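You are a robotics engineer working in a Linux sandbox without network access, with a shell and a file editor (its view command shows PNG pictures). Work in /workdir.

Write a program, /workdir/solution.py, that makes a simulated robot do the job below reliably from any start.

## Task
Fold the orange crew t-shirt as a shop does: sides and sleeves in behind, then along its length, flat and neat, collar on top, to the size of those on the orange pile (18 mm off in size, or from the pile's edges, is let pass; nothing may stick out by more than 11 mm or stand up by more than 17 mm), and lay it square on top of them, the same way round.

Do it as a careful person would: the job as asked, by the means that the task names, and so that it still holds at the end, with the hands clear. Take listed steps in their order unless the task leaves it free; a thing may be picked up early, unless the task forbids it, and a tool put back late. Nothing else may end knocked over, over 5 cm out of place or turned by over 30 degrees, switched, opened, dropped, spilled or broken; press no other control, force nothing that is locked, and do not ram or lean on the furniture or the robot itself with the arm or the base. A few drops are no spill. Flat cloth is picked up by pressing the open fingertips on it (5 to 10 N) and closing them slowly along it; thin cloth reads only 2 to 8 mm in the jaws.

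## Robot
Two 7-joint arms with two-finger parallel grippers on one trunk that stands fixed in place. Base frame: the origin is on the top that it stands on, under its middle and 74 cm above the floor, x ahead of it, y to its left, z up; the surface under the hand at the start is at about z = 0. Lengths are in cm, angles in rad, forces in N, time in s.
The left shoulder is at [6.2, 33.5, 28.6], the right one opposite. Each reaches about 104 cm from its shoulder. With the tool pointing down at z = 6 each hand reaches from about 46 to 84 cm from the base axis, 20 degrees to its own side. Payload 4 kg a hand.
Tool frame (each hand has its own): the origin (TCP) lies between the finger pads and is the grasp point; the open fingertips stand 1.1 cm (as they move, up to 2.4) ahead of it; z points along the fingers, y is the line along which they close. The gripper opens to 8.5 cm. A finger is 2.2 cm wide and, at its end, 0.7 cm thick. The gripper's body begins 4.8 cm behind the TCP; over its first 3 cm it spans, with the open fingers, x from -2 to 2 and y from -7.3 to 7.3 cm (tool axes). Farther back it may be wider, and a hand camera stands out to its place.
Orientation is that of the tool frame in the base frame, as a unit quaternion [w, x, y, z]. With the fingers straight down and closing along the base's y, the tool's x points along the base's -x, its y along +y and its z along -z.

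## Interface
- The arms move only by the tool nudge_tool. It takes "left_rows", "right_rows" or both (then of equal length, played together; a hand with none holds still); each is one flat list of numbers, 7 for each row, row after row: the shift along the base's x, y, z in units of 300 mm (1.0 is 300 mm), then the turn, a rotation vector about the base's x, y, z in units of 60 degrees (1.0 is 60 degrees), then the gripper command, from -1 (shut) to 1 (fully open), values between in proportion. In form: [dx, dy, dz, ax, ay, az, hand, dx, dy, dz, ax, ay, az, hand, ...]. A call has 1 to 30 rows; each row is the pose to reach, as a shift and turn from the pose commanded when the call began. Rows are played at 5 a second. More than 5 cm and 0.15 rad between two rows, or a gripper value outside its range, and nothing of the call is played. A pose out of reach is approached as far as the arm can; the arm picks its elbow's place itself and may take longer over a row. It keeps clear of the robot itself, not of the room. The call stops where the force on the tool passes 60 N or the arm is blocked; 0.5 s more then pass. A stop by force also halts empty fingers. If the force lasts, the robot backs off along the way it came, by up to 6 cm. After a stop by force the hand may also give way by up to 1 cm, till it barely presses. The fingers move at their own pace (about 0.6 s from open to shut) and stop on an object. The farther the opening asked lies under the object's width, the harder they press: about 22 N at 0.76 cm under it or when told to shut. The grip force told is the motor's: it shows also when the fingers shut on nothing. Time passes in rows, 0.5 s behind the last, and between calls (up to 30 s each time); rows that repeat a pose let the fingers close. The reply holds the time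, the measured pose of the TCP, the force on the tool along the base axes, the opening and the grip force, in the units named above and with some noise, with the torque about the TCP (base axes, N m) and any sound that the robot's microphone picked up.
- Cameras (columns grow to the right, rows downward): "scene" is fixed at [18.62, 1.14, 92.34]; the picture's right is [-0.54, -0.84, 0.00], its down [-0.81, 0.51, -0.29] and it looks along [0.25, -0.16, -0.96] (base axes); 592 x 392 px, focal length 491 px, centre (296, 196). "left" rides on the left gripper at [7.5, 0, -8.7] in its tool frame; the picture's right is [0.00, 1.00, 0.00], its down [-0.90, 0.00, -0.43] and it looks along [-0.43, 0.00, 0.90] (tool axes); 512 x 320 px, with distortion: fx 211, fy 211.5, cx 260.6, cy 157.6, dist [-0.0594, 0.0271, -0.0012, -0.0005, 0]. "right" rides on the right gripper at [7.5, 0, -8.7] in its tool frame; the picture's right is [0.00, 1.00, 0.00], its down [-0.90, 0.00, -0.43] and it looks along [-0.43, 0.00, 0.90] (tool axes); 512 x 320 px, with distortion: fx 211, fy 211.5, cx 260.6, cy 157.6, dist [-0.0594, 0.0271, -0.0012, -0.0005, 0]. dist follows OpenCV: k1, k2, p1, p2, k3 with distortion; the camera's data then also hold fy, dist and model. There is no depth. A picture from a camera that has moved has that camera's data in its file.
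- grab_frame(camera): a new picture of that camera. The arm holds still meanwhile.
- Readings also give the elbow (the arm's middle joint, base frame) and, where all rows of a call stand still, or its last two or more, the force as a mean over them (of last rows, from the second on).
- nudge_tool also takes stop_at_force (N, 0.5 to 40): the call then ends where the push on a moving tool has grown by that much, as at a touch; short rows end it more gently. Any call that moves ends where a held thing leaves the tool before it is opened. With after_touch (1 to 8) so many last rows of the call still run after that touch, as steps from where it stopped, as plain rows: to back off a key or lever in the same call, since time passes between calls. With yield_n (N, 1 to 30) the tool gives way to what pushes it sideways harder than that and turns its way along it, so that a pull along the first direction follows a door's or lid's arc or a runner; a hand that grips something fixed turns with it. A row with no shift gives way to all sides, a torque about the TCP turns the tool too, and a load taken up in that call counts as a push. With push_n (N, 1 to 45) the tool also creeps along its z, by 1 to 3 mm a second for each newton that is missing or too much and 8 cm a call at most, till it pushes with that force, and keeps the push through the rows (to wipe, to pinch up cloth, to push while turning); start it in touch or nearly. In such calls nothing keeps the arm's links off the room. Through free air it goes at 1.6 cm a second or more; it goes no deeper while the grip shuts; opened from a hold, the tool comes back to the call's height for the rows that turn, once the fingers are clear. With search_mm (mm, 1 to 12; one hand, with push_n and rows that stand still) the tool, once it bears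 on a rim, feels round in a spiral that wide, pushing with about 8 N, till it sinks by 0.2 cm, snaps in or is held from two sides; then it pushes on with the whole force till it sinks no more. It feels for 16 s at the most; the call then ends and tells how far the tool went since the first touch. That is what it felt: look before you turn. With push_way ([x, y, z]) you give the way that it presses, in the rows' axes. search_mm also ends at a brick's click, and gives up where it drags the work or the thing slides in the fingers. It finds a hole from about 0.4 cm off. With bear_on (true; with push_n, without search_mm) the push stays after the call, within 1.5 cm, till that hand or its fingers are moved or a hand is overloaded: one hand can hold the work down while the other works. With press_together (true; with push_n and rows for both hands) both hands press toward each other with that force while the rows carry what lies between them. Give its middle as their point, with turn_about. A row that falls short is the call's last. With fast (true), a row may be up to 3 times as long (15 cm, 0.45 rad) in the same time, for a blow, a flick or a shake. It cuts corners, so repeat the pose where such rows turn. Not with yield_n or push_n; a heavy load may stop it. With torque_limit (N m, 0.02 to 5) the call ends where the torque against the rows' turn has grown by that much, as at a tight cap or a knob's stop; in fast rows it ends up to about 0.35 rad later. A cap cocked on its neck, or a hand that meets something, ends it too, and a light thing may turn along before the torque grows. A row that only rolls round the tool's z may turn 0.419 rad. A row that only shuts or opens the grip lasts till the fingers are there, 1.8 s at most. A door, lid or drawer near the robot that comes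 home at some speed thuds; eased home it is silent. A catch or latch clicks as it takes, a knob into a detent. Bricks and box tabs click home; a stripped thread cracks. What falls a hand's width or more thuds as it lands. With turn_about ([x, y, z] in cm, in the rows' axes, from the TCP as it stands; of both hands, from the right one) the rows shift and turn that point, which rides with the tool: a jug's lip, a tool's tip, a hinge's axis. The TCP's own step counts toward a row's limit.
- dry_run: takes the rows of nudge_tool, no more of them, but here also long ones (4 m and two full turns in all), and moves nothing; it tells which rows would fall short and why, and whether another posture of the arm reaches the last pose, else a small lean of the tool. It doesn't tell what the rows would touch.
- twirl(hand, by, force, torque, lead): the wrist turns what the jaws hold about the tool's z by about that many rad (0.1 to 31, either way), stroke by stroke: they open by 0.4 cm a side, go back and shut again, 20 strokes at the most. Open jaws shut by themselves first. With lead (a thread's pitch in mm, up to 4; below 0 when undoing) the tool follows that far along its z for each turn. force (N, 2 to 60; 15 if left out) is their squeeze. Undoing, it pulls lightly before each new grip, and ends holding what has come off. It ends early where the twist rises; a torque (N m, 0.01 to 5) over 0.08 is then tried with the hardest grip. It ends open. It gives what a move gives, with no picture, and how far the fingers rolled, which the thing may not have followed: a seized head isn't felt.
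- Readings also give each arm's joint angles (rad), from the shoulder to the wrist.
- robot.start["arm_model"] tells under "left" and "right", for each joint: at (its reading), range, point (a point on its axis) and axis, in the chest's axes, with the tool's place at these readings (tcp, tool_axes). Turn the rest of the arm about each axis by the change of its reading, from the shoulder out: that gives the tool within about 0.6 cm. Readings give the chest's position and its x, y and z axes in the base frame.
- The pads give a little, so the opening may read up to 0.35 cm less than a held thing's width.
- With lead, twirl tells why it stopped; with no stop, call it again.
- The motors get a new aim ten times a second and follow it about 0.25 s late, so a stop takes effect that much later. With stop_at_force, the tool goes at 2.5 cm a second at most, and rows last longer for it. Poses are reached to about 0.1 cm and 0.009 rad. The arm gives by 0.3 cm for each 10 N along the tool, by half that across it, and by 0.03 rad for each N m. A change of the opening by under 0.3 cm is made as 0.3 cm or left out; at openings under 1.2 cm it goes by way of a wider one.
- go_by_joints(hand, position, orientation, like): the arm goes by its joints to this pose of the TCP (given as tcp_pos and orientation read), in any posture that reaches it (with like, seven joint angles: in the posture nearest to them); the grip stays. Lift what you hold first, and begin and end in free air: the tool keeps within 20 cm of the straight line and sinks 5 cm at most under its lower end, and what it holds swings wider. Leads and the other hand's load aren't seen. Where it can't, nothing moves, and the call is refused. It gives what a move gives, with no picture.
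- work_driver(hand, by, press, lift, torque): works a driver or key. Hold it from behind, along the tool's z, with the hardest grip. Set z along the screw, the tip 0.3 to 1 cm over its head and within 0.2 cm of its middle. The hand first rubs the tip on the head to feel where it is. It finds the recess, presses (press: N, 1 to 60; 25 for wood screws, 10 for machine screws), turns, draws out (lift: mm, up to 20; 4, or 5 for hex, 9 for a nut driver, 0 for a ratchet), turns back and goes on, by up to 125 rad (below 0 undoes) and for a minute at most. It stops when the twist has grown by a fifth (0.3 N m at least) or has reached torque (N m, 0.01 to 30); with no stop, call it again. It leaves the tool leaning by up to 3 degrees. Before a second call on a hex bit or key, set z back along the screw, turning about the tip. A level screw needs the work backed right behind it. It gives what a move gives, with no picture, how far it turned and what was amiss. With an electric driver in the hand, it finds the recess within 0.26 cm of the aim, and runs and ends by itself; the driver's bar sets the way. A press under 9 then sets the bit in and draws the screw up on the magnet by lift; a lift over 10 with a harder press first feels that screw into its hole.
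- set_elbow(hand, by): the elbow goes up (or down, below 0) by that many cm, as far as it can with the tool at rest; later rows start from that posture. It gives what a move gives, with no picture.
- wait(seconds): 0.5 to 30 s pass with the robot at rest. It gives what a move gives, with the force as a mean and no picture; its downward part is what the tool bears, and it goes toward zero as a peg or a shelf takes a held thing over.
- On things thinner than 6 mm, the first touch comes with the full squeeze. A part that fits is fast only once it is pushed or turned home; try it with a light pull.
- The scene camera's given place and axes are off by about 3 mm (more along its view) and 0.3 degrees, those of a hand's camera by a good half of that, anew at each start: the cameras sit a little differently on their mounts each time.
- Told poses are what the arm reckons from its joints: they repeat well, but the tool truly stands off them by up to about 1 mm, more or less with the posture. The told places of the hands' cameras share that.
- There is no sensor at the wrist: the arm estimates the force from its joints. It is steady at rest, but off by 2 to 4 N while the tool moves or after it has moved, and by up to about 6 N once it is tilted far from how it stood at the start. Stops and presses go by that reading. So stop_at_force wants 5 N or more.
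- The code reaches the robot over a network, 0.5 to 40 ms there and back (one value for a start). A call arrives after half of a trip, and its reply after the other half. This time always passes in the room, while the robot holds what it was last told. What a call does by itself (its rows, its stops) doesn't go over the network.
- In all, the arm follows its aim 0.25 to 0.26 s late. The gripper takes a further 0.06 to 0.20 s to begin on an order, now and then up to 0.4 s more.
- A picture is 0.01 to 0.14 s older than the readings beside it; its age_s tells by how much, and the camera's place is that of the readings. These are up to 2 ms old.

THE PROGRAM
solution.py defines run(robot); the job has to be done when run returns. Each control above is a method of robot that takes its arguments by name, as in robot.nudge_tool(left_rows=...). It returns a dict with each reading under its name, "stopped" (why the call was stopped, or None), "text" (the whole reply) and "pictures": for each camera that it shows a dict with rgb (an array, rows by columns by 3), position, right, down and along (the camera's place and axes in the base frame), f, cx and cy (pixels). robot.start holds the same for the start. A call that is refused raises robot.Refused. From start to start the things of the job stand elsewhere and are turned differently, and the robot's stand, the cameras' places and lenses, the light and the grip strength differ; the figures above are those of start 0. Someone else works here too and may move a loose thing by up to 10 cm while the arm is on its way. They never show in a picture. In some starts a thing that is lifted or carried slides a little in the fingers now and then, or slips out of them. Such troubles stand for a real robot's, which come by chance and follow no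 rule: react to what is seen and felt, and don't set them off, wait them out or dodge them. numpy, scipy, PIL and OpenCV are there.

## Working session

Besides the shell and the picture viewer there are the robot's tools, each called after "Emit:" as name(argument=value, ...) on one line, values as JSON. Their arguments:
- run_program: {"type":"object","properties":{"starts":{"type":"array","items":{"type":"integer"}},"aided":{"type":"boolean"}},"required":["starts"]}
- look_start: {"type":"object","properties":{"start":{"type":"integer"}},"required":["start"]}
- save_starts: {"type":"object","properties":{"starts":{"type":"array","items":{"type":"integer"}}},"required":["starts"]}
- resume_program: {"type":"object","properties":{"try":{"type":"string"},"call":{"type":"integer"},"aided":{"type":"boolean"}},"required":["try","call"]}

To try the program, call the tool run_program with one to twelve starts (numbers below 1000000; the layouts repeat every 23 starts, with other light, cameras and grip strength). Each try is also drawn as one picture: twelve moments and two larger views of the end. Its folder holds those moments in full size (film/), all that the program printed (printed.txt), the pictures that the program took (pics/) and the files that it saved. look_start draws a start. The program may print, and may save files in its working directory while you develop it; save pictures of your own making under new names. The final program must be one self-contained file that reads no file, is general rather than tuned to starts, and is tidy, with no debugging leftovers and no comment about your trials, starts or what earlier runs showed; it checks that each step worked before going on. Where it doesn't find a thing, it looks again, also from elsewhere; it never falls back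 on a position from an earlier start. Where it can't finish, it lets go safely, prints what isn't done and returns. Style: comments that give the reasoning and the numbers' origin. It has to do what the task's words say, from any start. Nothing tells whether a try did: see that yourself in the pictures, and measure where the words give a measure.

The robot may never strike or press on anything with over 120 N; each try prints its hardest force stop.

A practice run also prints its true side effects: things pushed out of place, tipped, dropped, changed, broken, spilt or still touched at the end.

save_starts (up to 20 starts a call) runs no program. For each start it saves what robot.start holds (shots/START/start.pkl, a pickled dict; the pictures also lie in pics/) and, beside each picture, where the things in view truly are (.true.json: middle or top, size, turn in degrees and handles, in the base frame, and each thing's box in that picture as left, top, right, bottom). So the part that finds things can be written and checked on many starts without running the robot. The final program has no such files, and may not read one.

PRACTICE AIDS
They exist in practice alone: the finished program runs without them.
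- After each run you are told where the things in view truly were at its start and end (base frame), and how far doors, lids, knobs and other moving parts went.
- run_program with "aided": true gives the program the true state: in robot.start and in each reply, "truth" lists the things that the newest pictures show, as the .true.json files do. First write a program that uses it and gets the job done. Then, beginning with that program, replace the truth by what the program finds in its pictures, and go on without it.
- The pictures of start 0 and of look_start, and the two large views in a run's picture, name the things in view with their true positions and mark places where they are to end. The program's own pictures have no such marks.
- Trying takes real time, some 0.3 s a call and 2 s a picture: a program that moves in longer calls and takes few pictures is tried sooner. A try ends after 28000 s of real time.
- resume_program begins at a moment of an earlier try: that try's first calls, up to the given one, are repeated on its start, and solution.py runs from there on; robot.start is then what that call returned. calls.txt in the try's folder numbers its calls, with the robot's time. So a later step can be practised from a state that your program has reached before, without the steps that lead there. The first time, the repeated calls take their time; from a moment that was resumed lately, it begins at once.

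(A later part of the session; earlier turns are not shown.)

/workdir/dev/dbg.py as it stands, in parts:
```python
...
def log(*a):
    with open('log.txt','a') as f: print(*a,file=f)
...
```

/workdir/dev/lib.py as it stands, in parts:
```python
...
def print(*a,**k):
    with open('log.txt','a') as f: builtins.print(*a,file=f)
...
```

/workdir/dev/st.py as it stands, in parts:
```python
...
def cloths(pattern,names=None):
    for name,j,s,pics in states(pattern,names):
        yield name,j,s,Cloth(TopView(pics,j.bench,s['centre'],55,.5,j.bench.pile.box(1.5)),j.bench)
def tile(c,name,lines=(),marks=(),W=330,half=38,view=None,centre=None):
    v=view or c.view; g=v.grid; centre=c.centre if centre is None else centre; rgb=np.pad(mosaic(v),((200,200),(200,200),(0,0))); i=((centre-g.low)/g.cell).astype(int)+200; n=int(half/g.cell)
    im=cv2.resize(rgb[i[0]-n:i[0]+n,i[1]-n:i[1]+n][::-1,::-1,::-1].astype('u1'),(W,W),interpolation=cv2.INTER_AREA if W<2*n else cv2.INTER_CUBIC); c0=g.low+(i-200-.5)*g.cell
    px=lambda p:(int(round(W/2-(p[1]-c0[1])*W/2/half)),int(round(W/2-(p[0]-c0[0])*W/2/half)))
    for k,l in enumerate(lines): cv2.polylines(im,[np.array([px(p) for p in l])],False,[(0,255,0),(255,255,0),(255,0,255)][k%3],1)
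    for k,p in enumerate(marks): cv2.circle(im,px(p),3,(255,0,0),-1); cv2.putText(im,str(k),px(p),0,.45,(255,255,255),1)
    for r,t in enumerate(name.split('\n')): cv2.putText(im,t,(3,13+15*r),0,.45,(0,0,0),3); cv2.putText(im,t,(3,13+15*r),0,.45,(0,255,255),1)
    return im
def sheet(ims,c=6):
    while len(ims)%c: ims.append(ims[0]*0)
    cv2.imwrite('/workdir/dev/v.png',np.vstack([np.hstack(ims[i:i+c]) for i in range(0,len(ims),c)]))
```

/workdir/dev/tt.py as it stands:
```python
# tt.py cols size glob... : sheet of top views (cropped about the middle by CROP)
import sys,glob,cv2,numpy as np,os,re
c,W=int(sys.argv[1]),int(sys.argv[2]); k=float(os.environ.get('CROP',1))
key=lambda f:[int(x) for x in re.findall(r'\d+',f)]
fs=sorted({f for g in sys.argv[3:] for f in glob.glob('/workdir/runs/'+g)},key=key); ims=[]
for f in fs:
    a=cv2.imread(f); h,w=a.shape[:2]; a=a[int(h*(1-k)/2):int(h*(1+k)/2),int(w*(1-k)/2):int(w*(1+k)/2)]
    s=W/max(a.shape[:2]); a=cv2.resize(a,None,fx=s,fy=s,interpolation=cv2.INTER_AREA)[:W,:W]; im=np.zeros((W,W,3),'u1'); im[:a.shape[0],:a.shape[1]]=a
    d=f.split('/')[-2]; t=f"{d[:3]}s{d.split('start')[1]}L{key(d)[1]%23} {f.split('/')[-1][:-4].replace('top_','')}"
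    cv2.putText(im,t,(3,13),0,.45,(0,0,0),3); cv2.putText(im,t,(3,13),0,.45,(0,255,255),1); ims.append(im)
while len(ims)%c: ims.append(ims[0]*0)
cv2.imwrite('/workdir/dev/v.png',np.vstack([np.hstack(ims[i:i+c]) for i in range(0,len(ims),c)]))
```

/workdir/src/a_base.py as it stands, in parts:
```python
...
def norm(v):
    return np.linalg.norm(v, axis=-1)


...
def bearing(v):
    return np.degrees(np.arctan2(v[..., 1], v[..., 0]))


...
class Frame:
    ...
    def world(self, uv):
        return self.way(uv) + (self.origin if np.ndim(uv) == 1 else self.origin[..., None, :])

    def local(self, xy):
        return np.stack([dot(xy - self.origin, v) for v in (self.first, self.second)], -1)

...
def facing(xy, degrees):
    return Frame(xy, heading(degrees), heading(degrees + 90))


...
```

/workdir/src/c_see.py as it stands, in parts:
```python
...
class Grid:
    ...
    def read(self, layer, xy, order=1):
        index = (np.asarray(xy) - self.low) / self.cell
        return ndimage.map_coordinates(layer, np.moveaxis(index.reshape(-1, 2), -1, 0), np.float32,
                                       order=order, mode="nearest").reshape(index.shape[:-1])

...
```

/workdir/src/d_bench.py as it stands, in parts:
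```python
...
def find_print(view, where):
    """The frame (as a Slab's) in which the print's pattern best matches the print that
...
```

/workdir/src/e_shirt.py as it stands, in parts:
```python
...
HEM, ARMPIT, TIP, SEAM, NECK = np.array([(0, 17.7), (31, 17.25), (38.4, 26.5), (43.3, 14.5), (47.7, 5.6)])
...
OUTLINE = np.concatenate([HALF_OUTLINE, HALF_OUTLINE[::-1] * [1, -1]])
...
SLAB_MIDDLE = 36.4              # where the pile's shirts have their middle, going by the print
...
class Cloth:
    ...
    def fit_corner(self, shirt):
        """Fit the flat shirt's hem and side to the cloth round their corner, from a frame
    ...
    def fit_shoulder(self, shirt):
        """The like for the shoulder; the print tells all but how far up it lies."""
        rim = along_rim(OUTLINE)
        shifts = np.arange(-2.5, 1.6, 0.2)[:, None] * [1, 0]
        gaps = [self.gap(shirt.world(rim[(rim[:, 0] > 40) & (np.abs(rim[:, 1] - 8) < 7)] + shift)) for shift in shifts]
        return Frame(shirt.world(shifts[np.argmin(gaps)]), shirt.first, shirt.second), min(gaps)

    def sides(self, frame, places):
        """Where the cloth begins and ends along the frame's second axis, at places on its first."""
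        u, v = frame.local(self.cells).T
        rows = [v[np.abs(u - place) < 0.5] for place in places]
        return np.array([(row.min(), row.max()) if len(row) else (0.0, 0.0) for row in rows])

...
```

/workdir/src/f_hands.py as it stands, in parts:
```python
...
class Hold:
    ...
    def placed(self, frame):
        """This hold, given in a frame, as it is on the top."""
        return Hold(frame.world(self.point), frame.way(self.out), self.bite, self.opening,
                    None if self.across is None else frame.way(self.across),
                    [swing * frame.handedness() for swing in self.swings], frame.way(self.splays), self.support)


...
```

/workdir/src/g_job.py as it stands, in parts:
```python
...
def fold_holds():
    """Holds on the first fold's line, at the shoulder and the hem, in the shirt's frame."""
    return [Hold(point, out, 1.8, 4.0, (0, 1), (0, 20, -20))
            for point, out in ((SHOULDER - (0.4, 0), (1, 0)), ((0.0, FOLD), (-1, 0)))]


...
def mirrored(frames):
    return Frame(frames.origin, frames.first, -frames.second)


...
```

View /workdir/dev/v.png

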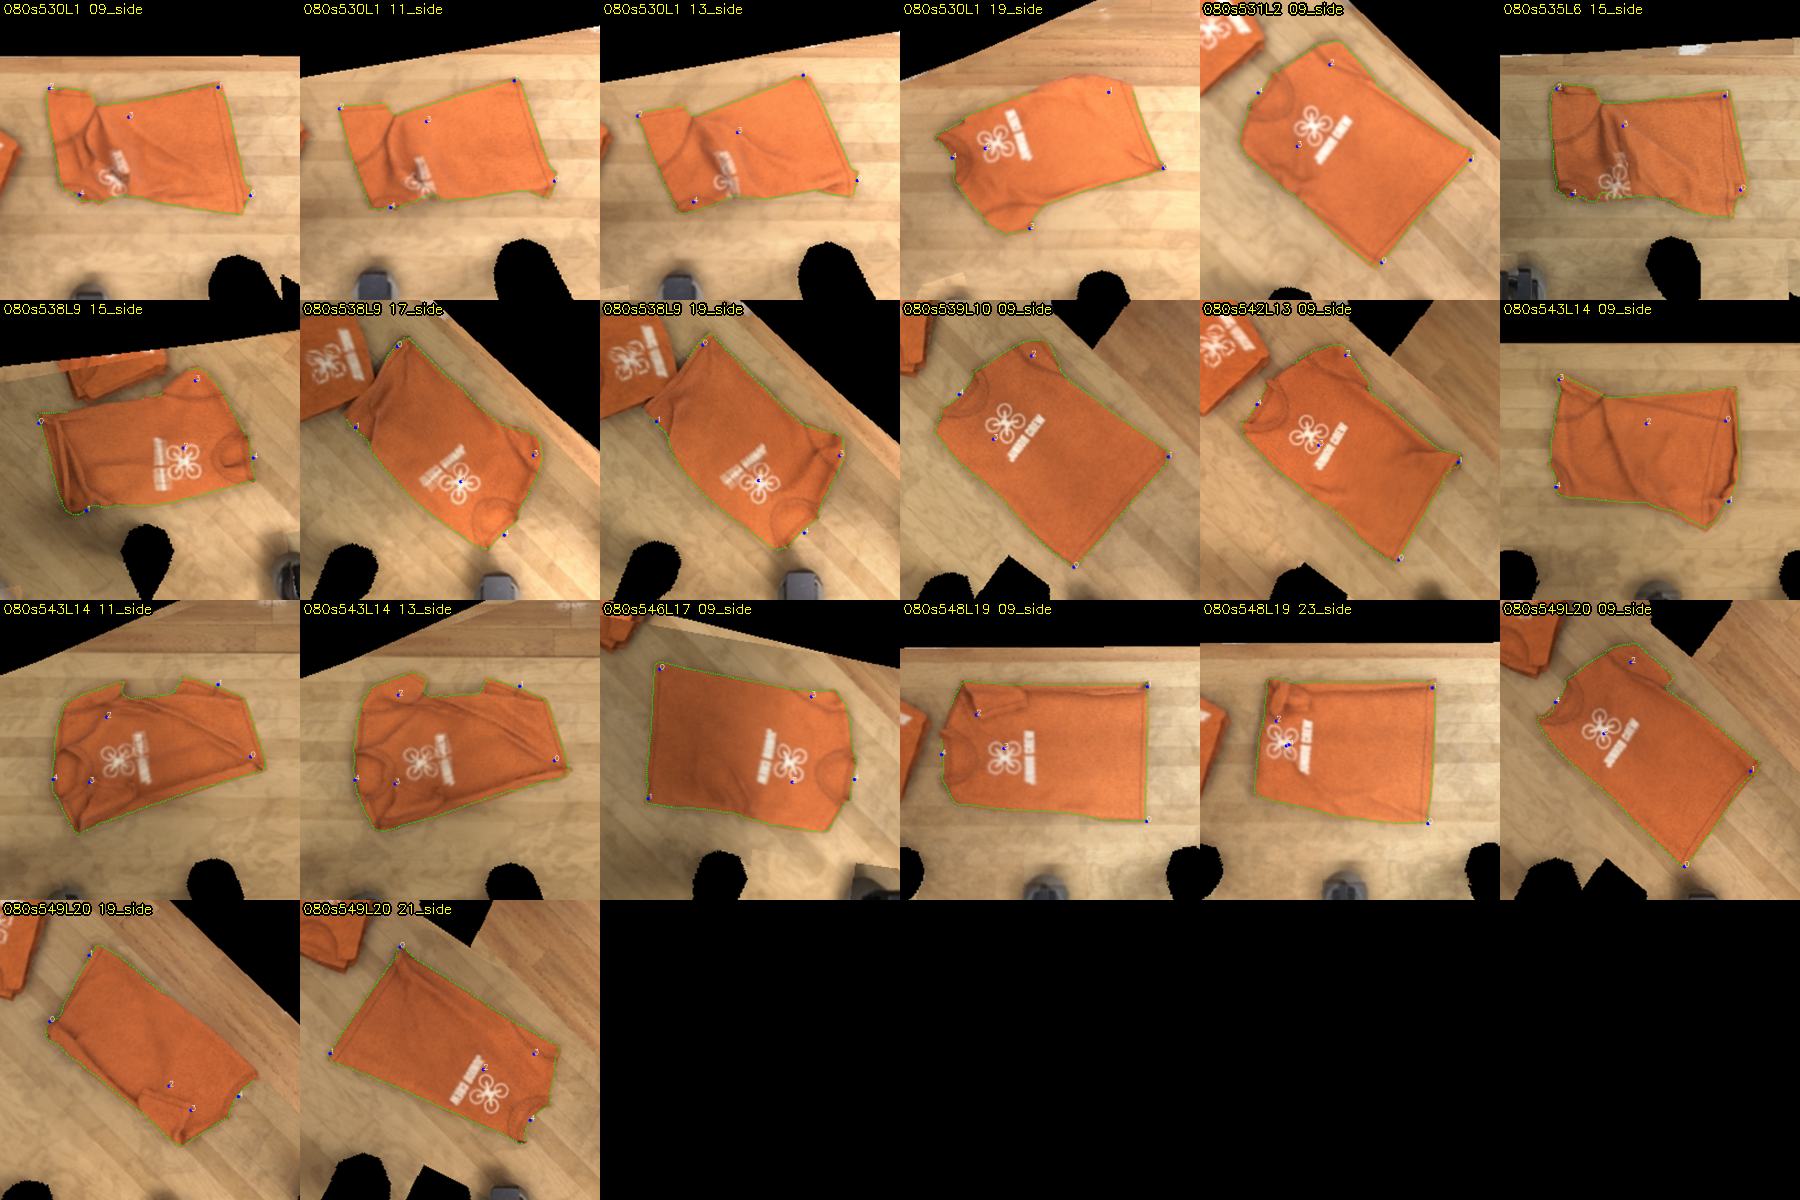

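```bash
cd /workdir; CROP=0.9 python3 dev/tt.py 9 220 '080_*/top_*_lane.png'; for d in runs/080_*; do echo "== $d $(grep -E '^SEE|Trouble|NOTE length' $d/log.txt | awk '{printf "%s ", ($2=="length")?$3:$2}')"; done; cat dev/st.py
```

```text
== runs/080_start529 heap 24.01 lane 45.85 lane 53.68 diag 56.61 lane 54.78 lane 53.94 diag 55.51 lane 55.39 diag 57.11 lane 56.57 diag 56.56 
== runs/080_start530 heap 24.36 lane 46.47 lane 50.69 diag 54.94 side 51.94 side 51.5 side 51.73 lane 55.55 diag 57.03 side 51.94 strip 
== runs/080_start531 heap 24.53 lane 48.52 lane 53.42 diag 54.41 side 53.0 strip tucked packet packet lane 38.49 lane 47.54 lane 49.53 diag 55.44 
== runs/080_start532 heap 24.37 lane 48.56 lane 49.55 lane 51.85 diag 52.87 lane 48.6 lane 51.76 diag 52.55 lane 50.37 lane 49.8 lane 50.37 
== runs/080_start535 heap 24.68 lane 47.9 lane 54.17 diag 54.89 lane 53.82 lane 52.98 diag 53.14 side 49.56 lane 51.47 lane 50.13 diag 54.0 
== runs/080_start538 heap 23.61 lane 41.05 lane 51.11 diag 54.57 lane 54.87 lane 52.73 diag 53.58 side 50.85 side 50.83 side 51.0 lane 51.62 
== runs/080_start539 heap 24.62 lane 47.91 lane 54.81 diag 56.81 side 51.67 strip tucked packet packet packet lane 40.13 lane 52.31 diag 52.84 lane 52.78 
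== runs/080_start542 heap 24.4 lane 47.68 lane 53.03 Trouble unknown 51.54 side 50.95 strip 52.49 lane 49.6 lane 52.16 diag 53.68 lane 50.46 lane 52.94 
== runs/080_start543 heap 24.37 lane 48.61 lane 50.87 diag 53.6 side 48.28 side 48.32 side 48.92 lane 50.3 lane 51.55 diag 52.48 lane 51.85 
== runs/080_start546 heap 24.95 lane 46.86 lane 53.23 diag 56.58 side 54.15 strip 52.72 lane 50.27 lane 52.09 diag 57.01 lane 51.79 lane 50.58 
== runs/080_start548 heap 24.27 lane 47.13 lane 51.19 diag 56.21 side 51.68 strip tucked packet badpacket 28.5 lane 34.8 lane 52.09 diag 55.46 side 47.78 
== runs/080_start549 heap 24.47 lane 48.68 lane 53.29 diag 55.59 side 51.52 strip 50.98 lane 53.22 lane 53.57 diag 56.08 side 49.08 side 52.2 
# load recorded states as Cloth objects
import sys,glob,pickle,os,re,numpy as np,cv2
sys.path.insert(0,'/workdir/dev')
import builtins
ns={}; exec(compile(''.join(open(f).read() for f in sorted(glob.glob('/workdir/src/[a-y]_*.py')))+open('/workdir/dev/dbg.py').read()+open('/workdir/dev/dbg2.py').read(),'src','exec'),ns)
globals().update({k:v for k,v in ns.items() if k[0]!='_'})
class Fake:
    def __init__(s,n): s.start=pickle.load(open(f'/workdir/shots/{n%23}/start.pkl','rb'))
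def states(pattern,names=None):
    for d in sorted(x for p in pattern.split(',') for x in glob.glob('/workdir/runs/'+p)):
        if not os.path.exists(d+'/states.pkl'): continue
        S=pickle.load(open(d+'/states.pkl','rb')); P=pickle.load(open(d+'/pics.pkl','rb')); n=int(d.split('start')[-1])
        for k,s in enumerate(S):
            if names and not any(s['name'].startswith(x) for x in names): continue
            j=Job(Fake(n)); b=j.bench; p=s['pile']; b.pile=Slab(p['centre'],p['along'],p['size'],p['top']); b.normal=s['normal']; b.along=left_of(b.normal); b.offset=s['offset']; b.clearance=s['clearance']; j.rig.walls=s['walls']; b.colours=s['colours']
            pics=[Picture(P[i][2],P[i][1],{h:j.rig.arms[h].spheres(np.array([P[i][2]['joints'][h]]))[0] for h in HANDS}) for i in s['pics']]
            yield f"{d.split('/')[-1][:3]}s{n}.{k}{s['name']}",j,s,pics
def cloths(pattern,names=None):
    for name,j,s,pics in states(pattern,names):
        yield name,j,s,Cloth(TopView(pics,j.bench,s['centre'],55,.5,j.bench.pile.box(1.5)),j.bench)
def tile(c,name,lines=(),marks=(),W=330,half=38,view=None,centre=None):
    v=view or c.view; g=v.grid; centre=c.centre if centre is None else centre; rgb=np.pad(mosaic(v),((200,200),(200,200),(0,0))); i=((centre-g.low)/g.cell).astype(int)+200; n=int(half/g.cell)
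    im=cv2.resize(rgb[i[0]-n:i[0]+n,i[1]-n:i[1]+n][::-1,::-1,::-1].astype('u1'),(W,W),interpolation=cv2.INTER_AREA if W<2*n else cv2.INTER_CUBIC); c0=g.low+(i-200-.5)*g.cell
    px=lambda p:(int(round(W/2-(p[1]-c0[1])*W/2/half)),int(round(W/2-(p[0]-c0[0])*W/2/half)))
    for k,l in enumerate(lines): cv2.polylines(im,[np.array([px(p) for p in l])],False,[(0,255,0),(255,255,0),(255,0,255)][k%3],1)
    for k,p in enumerate(marks): cv2.circle(im,px(p),3,(255,0,0),-1); cv2.putText(im,str(k),px(p),0,.45,(255,255,255),1)
    for r,t in enumerate(name.split('\n')): cv2.putText(im,t,(3,13+15*r),0,.45,(0,0,0),3); cv2.putText(im,t,(3,13+15*r),0,.45,(0,255,255),1)
    return im
def sheet(ims,c=6):
    while len(ims)%c: ims.append(ims[0]*0)
    cv2.imwrite('/workdir/dev/v.png',np.vstack([np.hstack(ims[i:i+c]) for i in range(0,len(ims),c)]))
```

View /workdir/dev/v.png

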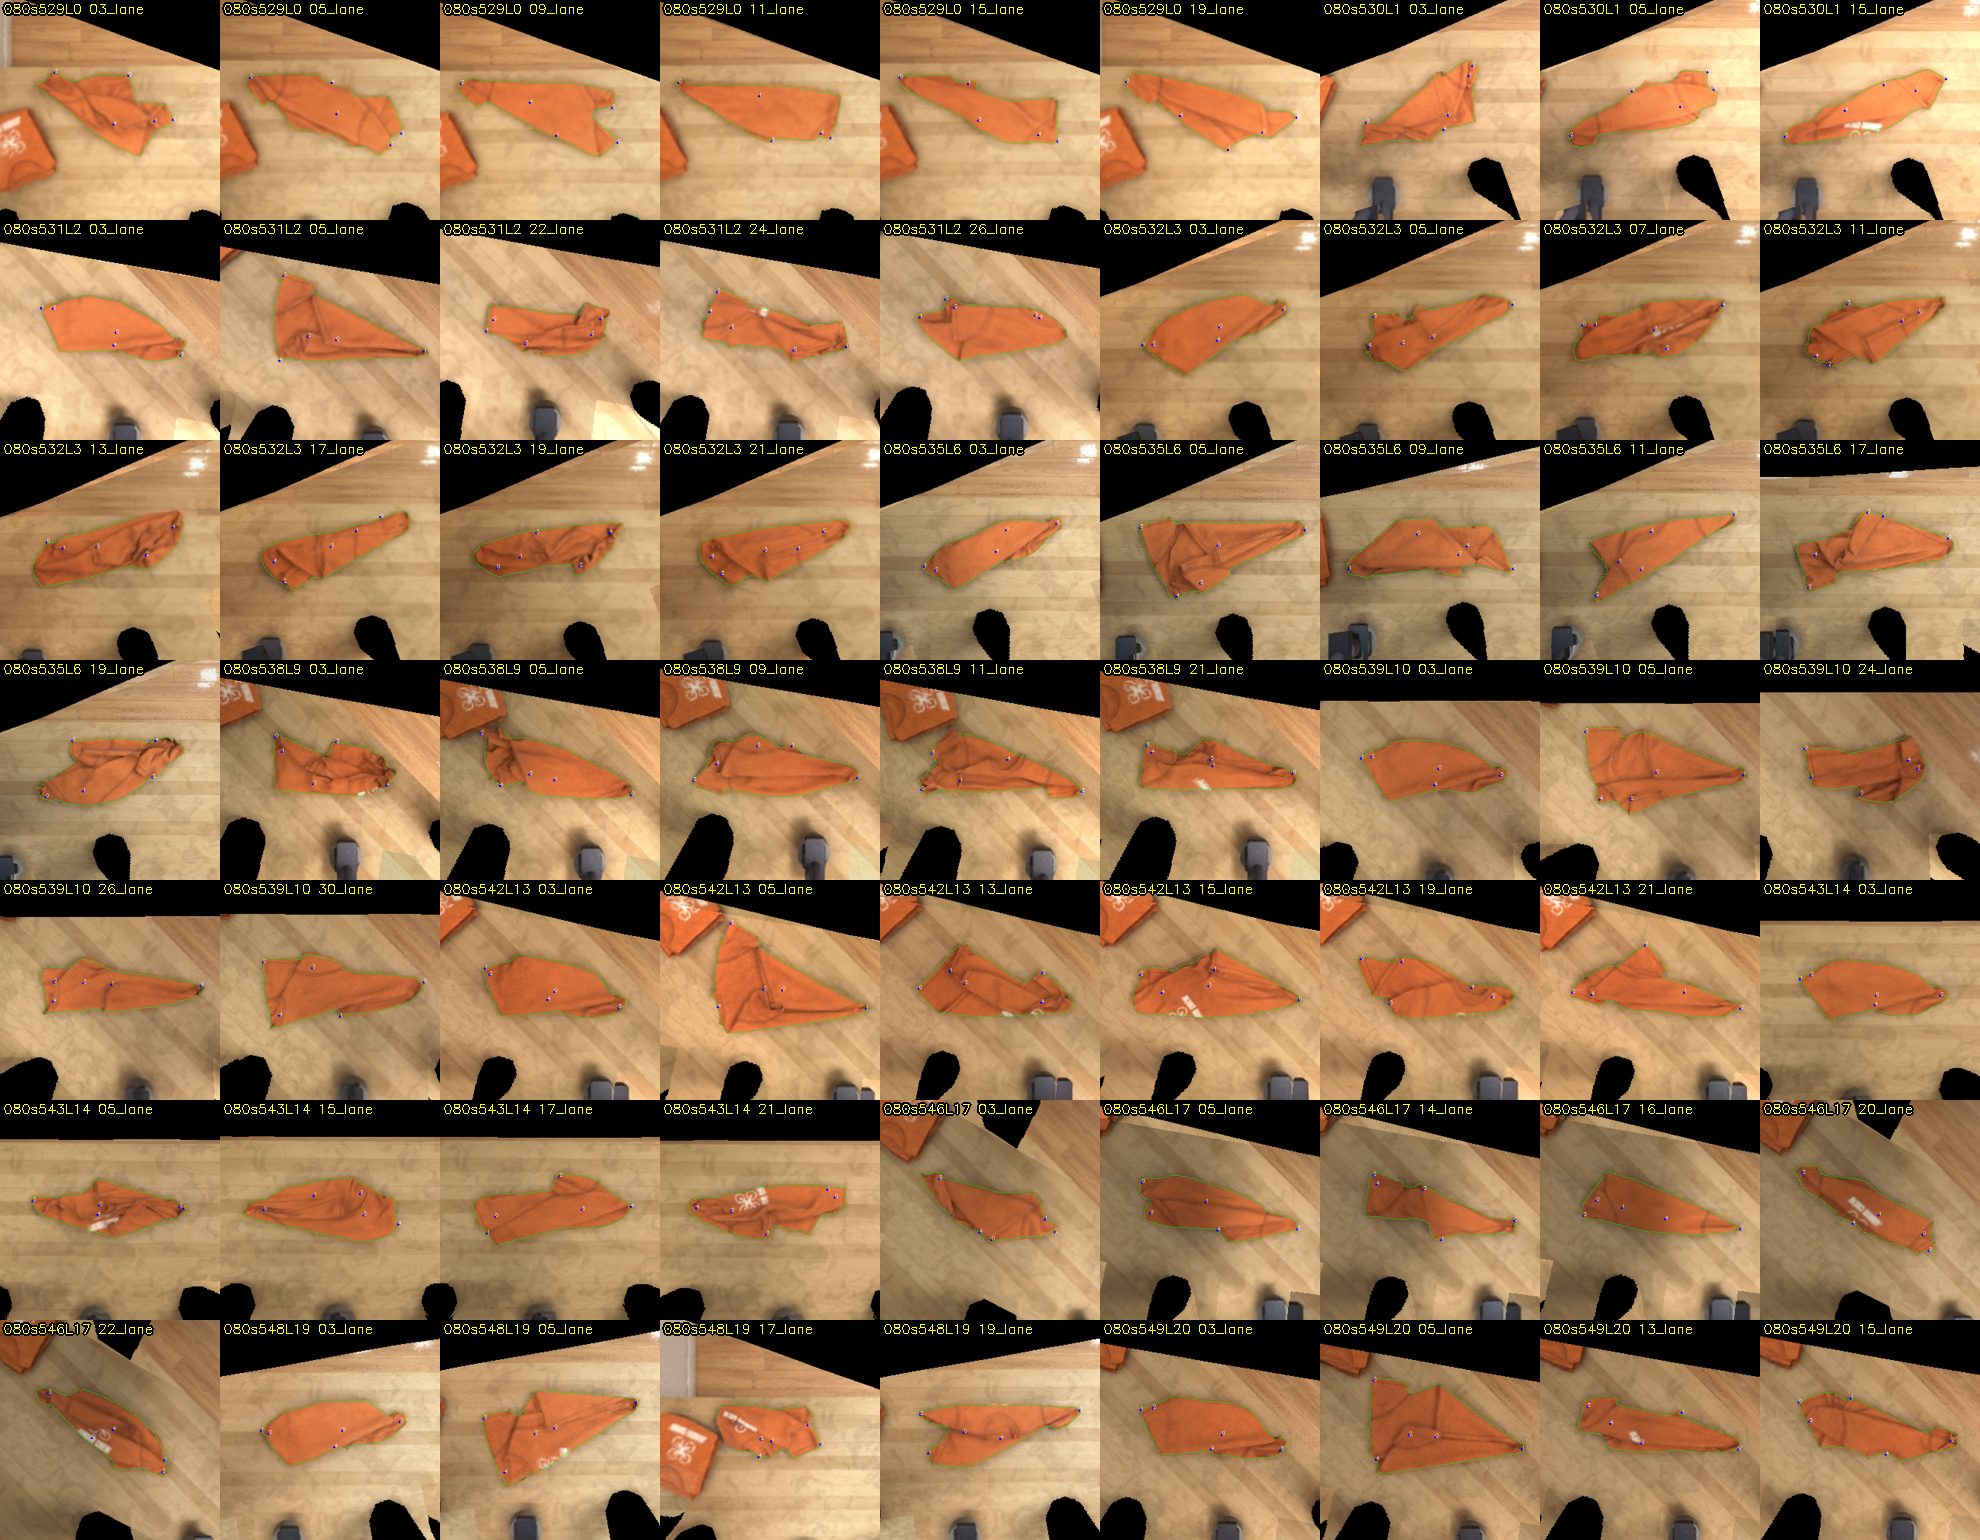

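```bash
cd /workdir; cat > dev/t32.py <<'E'
# openings in lays against the truth corners that lie by the release point
import re,glob,sys,numpy as np
for d in sorted(glob.glob('/workdir/runs/080_*')):
    L=open(d+'/log.txt').read().split('\n'); held={}; first={}; truth=None; print('==',d[-12:]); on=False
    for l in L:
        if l.startswith('NOTE lay'): held={}; first={}; on=True
        if ' nudge ' in l and on:
            for h,p,o in re.findall(r'([lr]):(\[[^\]]*\]) F\[[^\]]*\] o([\d.]+)',l):
                if float(o)<1.2: held[h]=(np.array(eval(p)),float(o)); first.setdefault(h,float(o))
        m=re.search(r'pic\[\d+\] \w+ +(\[\[.*?\]\]) (\[.*?\])',l)
        if m: truth=np.array(eval(m[1])+[eval(m[2])])
        if l.startswith('SEE') and on and held:
            on=False
            print('  ',l.split()[1],*[f"{h}: o{first[h]:.2f}/{o:.2f} "+' '.join(f"{'hhssn'[k]}{k}:{x:.0f}" for k,x in enumerate(np.linalg.norm(truth[:,:2]-p[:2],axis=1)) if x<11)+' |' for h,(p,o) in held.items()])
E
python3 dev/t32.py | grep -v strip
```

```text
== 080_start529
   lane r: o0.53/0.53 s3:5 |
   lane r: o0.42/0.34 s2:1 |
   diag l: o0.30/0.30 s2:1 | r: o0.27/0.27 h0:3 s3:9 |
   lane r: o0.27/0.27 s2:4 |
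   lane r: o0.30/0.30 h0:1 |
   diag l: o0.27/0.27 h0:0 | r: o0.42/0.42  |
   lane r: o0.53/0.30 h0:3 |
   diag l: o0.27/0.27 h0:1 | r: o0.30/0.34 s2:2 n4:11 |
   lane r: o0.34/0.30 s2:4 |
   diag l: o0.30/0.30 s2:1 | r: o0.27/0.27 h0:1 |
== 080_start530
   lane r: o0.61/0.61 s3:5 |
   lane r: o0.48/0.35 s2:2 |
   diag l: o0.35/0.35 s2:1 | r: o0.32/0.32 s3:0 |
   side l: o0.29/0.29 s2:2 | r: o0.35/0.32 h1:4 |
   side l: o0.35/0.35 s2:1 | r: o0.38/0.38 h1:1 |
   side l: o0.32/0.32 s2:1 | r: o0.35/0.35 h1:6 |
   lane r: o0.29/0.29 s2:2 |
   diag l: o0.35/0.35 s2:1 | r: o0.32/0.35 h0:3 |
   side l: o0.29/0.29 s3:7 | r: o0.32/0.32 h0:0 |
== 080_start531
   lane l: o0.48/0.44 s3:3 |
   lane l: o0.36/0.32 h1:1 |
   diag l: o0.36/0.32 s3:4 | r: o0.40/0.40 h1:2 |
   side l: o0.36/0.36 s2:3 | r: o0.36/0.32 h1:2 |
   lane l: o0.52/0.48 s2:2 n4:4 |
   lane l: o0.64/0.36 h1:2 |
   lane l: o0.40/0.32 n4:10 |
   diag l: o0.40/0.40 h1:1 | r: o0.44/0.44 n4:9 |
== 080_start532
   lane r: o0.64/0.40 s3:1 |
   lane r: o0.36/0.36 h1:3 |
   lane r: o0.32/0.32 n4:1 |
   diag l: o0.32/0.32 h0:8 | r: o0.36/0.36 n4:3 |
   lane r: o0.44/0.32 h0:7 |
   lane r: o0.40/0.36 s2:10 n4:3 |
   diag l: o0.36/0.36 h0:6 | r: o0.44/0.40 n4:3 |
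   lane r: o0.48/0.40 h0:8 |
   lane r: o0.40/0.36 n4:2 |
   lane r: o0.32/0.32 h0:8 |
== 080_start535
   lane r: o0.56/0.40 s3:1 |
   lane r: o0.40/0.40 h1:3 |
   diag l: o0.32/0.32 s3:2 | r: o0.40/0.36 h1:2 |
   lane r: o0.40/0.36 h1:3 |
   lane r: o0.40/0.36 s3:1 |
   diag l: o0.29/0.32 s2:2 | r: o0.36/0.36 s3:1 |
   side l: o0.36/0.32 s2:1 | r: o0.32/0.29 h1:3 |
   lane r: o0.40/0.32 h0:4 |
   lane r: o0.40/0.40 n4:7 |
   diag l: o0.32/0.29 h0:4 | r: o0.43/0.43 n4:6 |
== 080_start538
   lane l: o0.68/0.51 n4:2 |
   lane l: o0.36/0.32 h0:3 |
   diag l: o0.36/0.32 s2:1 | r: o0.32/0.32 h0:1 |
   lane l: o0.76/0.32 h0:2 |
   lane l: o0.25/0.25 s2:2 |
   diag l: o0.32/0.29 h0:3 | r: o0.36/0.36 s2:2 |
   side l: o0.40/0.36 h0:2 | r: o0.32/0.32 s3:3 |
   side l: o0.32/0.32 h0:3 | r: o0.40/0.36 s3:2 |
   side l: o0.32/0.32 h0:3 | r: o0.47/0.47 s3:3 |
   lane l: o0.29/0.29 h0:2 |
== 080_start539
   lane l: o0.43/0.40 s3:1 |
   lane l: o0.36/0.36 h1:0 |
   diag l: o0.32/0.32 s3:2 | r: o0.32/0.32 h1:3 |
   side l: o0.29/0.29 s2:3 | r: o0.36/0.36 h1:1 |
   lane l: o0.84/0.79 s2:2 n4:3 |
   lane l: o0.32/0.29 h0:1 |
   diag l: o0.36/0.36 n4:4 | r: o0.36/0.36 h0:2 |
   lane l: o0.72/0.29 h0:3 |
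== 080_start542
   lane l: o0.56/0.53 s3:1 |
   lane l: o0.32/0.32 h1:1 |
   unknown l: o0.32/0.32 s3:5 | r: o0.41/0.41 h1:1 |
   side l: o0.32/0.32 s2:4 | r: o0.48/0.44 h1:0 |
   lane l: o0.32/0.32 n4:7 |
   lane l: o0.27/0.27 h0:0 |
   diag l: o0.32/0.32 s2:9 | r: o0.41/0.41 h0:2 |
   lane l: o0.32/0.32 s2:5 |
   lane l: o0.32/0.27 h0:2 |
== 080_start543
   lane l: o0.43/0.43 s3:1 |
   lane l: o0.36/0.36 h1:1 s2:2 |
   diag l: o0.31/0.31 s3:4 | r: o0.43/0.43 h1:2 s2:2 |
   side l: o0.31/0.29 s3:1 | r: o0.31/0.19 h0:10 |
   side l: o0.31/0.31 s3:11 | r: o0.36/0.36 h0:3 |
   side l: o0.41/0.36  | r: o0.36/0.36 h0:2 |
   lane r: o0.55/0.48 h0:4 |
   lane l: o0.41/0.36 n4:2 |
   diag l: o0.41/0.36 h1:10 | r: o0.43/0.43 n4:1 |
   lane r: o0.48/0.41 s2:10 n4:2 |
== 080_start546
   lane l: o0.38/0.38 s3:3 |
   lane l: o0.38/0.35 s2:2 |
   diag l: o0.28/0.32 h0:2 | r: o0.35/0.35 s2:3 |
   side l: o0.28/0.28 h0:1 | r: o0.32/0.32 s3:7 |
   lane l: o0.56/0.35 h0:2 |
   lane l: o0.32/0.28 s2:2 |
   diag l: o0.28/0.32 s3:1 | r: o0.45/0.38 s2:5 |
   lane l: o0.35/0.32 s2:1 |
   lane l: o0.45/0.38 s3:1 |
== 080_start548
   lane l: o0.51/0.51 s3:1 |
   lane l: o0.41/0.35 h1:2 |
   diag l: o0.27/0.27 s3:1 | r: o0.35/0.41 h1:1 |
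   side l: o0.27/0.27 s2:7 | r: o0.32/0.32 h1:0 |
   lane r: o0.68/0.65  |
   lane l: o0.32/0.32 s3:3 |
   diag l: o0.41/0.41 s2:2 | r: o0.35/0.35 s3:3 |
   side l: o0.49/0.43 s2:9 | r: o0.32/0.32 h1:1 |
== 080_start549
   lane l: o0.58/0.50 s3:1 |
   lane l: o0.36/0.36 h1:1 |
   diag l: o0.40/0.36 s3:2 | r: o0.36/0.36 h1:2 |
   side l: o0.29/0.29 s2:4 | r: o0.43/0.36 h1:3 |
   lane l: o0.36/0.36 h0:2 |
   lane l: o0.40/0.36 s2:1 |
   diag l: o0.29/0.29 h0:0 | r: o0.43/0.40 s2:3 |
   side l: o0.25/0.25 h0:4 | r: o0.36/0.32 s3:8 |
   side l: o0.43/0.40 h0:2 | r: o0.40/0.40 s3:6 |
```

```bash
cd /workdir; CROP=0.75 python3 dev/tt.py 4 450 '080_*/top_*_strip.png' '080_start548/top_*_packet.png'; grep -E 'NOTE strip' runs/080_*/log.txt | cut -c6-190
```

```text
080_start530/log.txt:NOTE strip 53.6 [3.9, 6.7, 11.9, 17.4, 32.3, 34.1, 32.4, 30.1, 30.6] [0.5, -8.6] [-0.8, -2.1, 2.6, -0.1, -7.5] cpu 130
080_start530/log.txt:NOTE strip 45.0 [22.1, 24.8, 26.1, 25.5, 25.2, 25.4, 29.6, 28.6, 21.8] [-5.1, -5.0] [2.2, -0.7, -0.7, 1.2, -1.1] cpu 133
080_start530/log.txt:NOTE strip 47.1 [21.3, 21.3, 20.5, 20.5, 20.3, 19.8, 19.5, 19.5, 19.5] [-0.5, -0.4] [-0.1, 0.1, 0.0, -0.0, 0.2] cpu 134
080_start531/log.txt:NOTE strip 50.4 [6.5, 10.3, 14.7, 19.1, 28.6, 37.3, 38.4, 40.0, 37.6] [1.3, 6.8] [1.4, 1.4, -0.0, -0.2, 8.3] cpu 105
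080_start531/log.txt:NOTE strip 46.1 [34.6, 33.5, 33.0, 32.5, 31.8, 32.1, 33.1, 33.6, 30.5] [1.7, 0.2] [-0.7, 0.1, 0.2, -0.0, -0.1] cpu 106
080_start531/log.txt:NOTE strip 47.2 [21.0, 21.4, 20.9, 20.4, 19.9, 19.6, 19.6, 19.6, 19.3] [-0.2, -1.3] [0.5, -0.1, -0.4, 0.2, 0.8] cpu 108
080_start539/log.txt:NOTE strip 51.9 [7.0, 10.1, 14.4, 18.9, 28.4, 37.0, 40.2, 36.8, 37.6] [1.0, 6.7] [0.5, 1.3, 0.0, -0.4, 7.3] cpu 106
080_start539/log.txt:NOTE strip 46.1 [34.2, 34.1, 33.1, 32.1, 31.2, 30.5, 31.0, 33.1, 30.6] [2.8, 1.3] [-0.6, 0.1, 0.1, 0.3, -0.4] cpu 108
080_start539/log.txt:NOTE strip 47.7 [20.9, 21.1, 21.1, 20.5, 20.7, 20.5, 20.3, 20.2, 19.9] [0.4, 0.3] [0.1, 0.0, -0.1, 0.1, -0.1] cpu 109
080_start542/log.txt:NOTE strip 47.5 [18.8, 28.3, 26.2, 26.2, 27.3, 27.2, 29.2, 30.3, 30.3] [5.1, 1.6] [3.8, -0.3, 0.4, 0.0, -1.0] cpu 114
080_start542/log.txt:NOTE strip 49.4 [19.3, 20.5, 21.4, 20.9, 20.1, 20.3, 20.3, 20.1, 19.6] [-0.6, -4.4] [-0.4, 0.4, -0.2, 0.1, -0.2] cpu 115
080_start543/log.txt:NOTE strip 47.6 [18.0, 21.5, 24.8, 23.0, 23.7, 25.1, 29.4, 29.5, 29.3] [2.5, 2.0] [1.3, -1.2, 0.8, -0.3, 1.8] cpu 114
080_start543/log.txt:NOTE strip 47.5 [18.1, 21.7, 25.0, 25.3, 25.2, 26.6, 33.5, 33.2, 32.7] [3.9, 2.3] [1.1, -1.1, 1.0, -1.0, 1.1] cpu 117
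080_start546/log.txt:NOTE strip 47.9 [30.7, 31.7, 31.2, 30.7, 30.3, 31.0, 31.3, 31.9, 31.3] [-1.1, -1.1] [0.6, -0.0, 0.3, -0.1, 0.1] cpu 112
080_start546/log.txt:NOTE strip 50.0 [20.1, 21.0, 20.8, 21.1, 21.3, 21.3, 21.0, 20.6, 20.1] [0.1, -0.6] [-0.4, 0.2, 0.2, -0.1, -0.1] cpu 113
080_start548/log.txt:NOTE strip 46.5 [31.3, 30.8, 30.3, 29.3, 28.8, 29.0, 28.3, 28.1, 28.1] [3.3, 1.9] [-0.2, 0.1, -0.2, 0.1, -0.2] cpu 121
080_start548/log.txt:NOTE strip 47.4 [21.5, 21.3, 21.0, 20.8, 20.8, 20.5, 20.3, 20.3, 20.0] [-0.7, -1.9] [-0.3, 0.1, 0.2, -0.1, -0.3] cpu 122
080_start548/log.txt:NOTE strip 25.2 [19.1, 22.1, 23.4, 23.4, 21.1, 0.0, 0.0, 0.0, 0.0] [4.3, -12.5] [-0.6, 0.1, -0.5, 0.0, 0.0] cpu 124
080_start548/log.txt:NOTE strip 39.7 [32.2, 32.5, 31.7, 30.9, 30.2, 29.2, 27.9, 27.4, 0.0] [0.4, 0.4] [-0.7, 0.2, 0.3, 0.0, 0.0] cpu 128
080_start549/log.txt:NOTE strip 51.3 [5.7, 10.0, 14.9, 20.3, 31.1, 39.1, 39.1, 39.4, 36.7] [1.0, 6.9] [1.7, 1.8, -1.0, 0.3, 7.7] cpu 120
080_start549/log.txt:NOTE strip 47.5 [28.3, 29.2, 28.8, 28.7, 27.9, 27.2, 30.4, 30.3, 29.7] [5.7, 2.6] [0.2, -0.1, 0.3, -0.5, -0.4] cpu 121
080_start549/log.txt:NOTE strip 47.8 [21.1, 21.2, 21.1, 20.9, 21.1, 20.8, 20.4, 20.2, 20.5] [-1.1, -2.4] [-0.2, 0.3, -0.0, 0.0, -0.1] cpu 123
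080_start549/log.txt:NOTE strip 48.3 [30.6, 28.8, 28.0, 27.2, 26.4, 25.4, 24.7, 24.4, 23.8] [-5.1, -4.4] [0.1, -0.0, 0.1, -0.1, 0.3] cpu 129
```

View /workdir/dev/v.png

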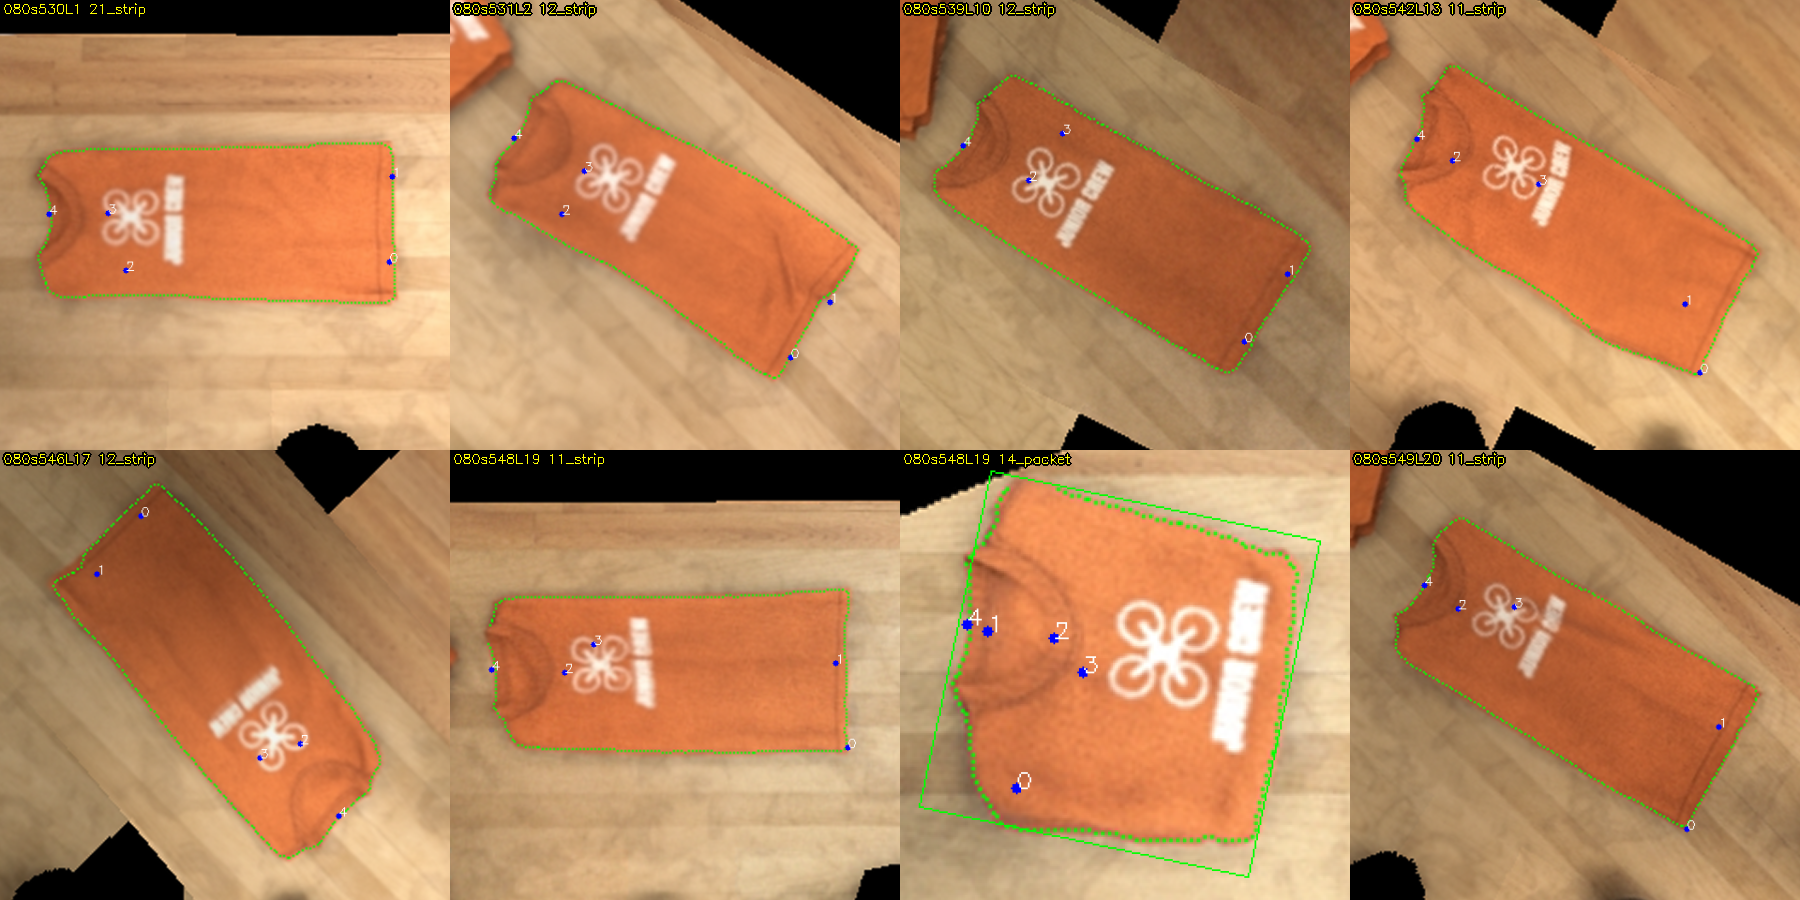

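```bash
cd /workdir; export OMP_NUM_THREADS=1; cat > dev/t33.py <<'E'
from st import *
ims=[]
for name,j,s,c in cloths(sys.argv[1],['side','diag']):
    if c.print_area<42: continue
    fr,m=find_print(c.view,c.mask); sh=facing(fr.world((SLAB_MIDDLE,0)),bearing(-fr.first)); t=name+f' m{m:.2f}'; marks=[]
    for f in (sh,mirrored(sh)):
        a,ga=c.fit_shoulder(f); b,gb=c.fit_corner(f); H=[h.placed(x) for h,x in zip(fold_holds(),(a,b))]; marks+=[h.point for h in H]
        t+=f'\nsh {ga:.2f} hem {gb:.2f} side {c.sides(f,[24,28])[:,1].round(1)} c {f.local(b.world(HEM)).round(0)}'
    ims.append(tile(c,t,[sh.world(np.r_[OUTLINE,OUTLINE[:1]])],marks,W=400,half=34))
sheet(ims,5)
E
cd dev; time python3 t33.py '080_*'; ls -d ../runs/0[4-6]*/states.pkl | wc -l
```

```text
62
real	0m10.071s
user	0m9.897s
sys	0m0.390s
```

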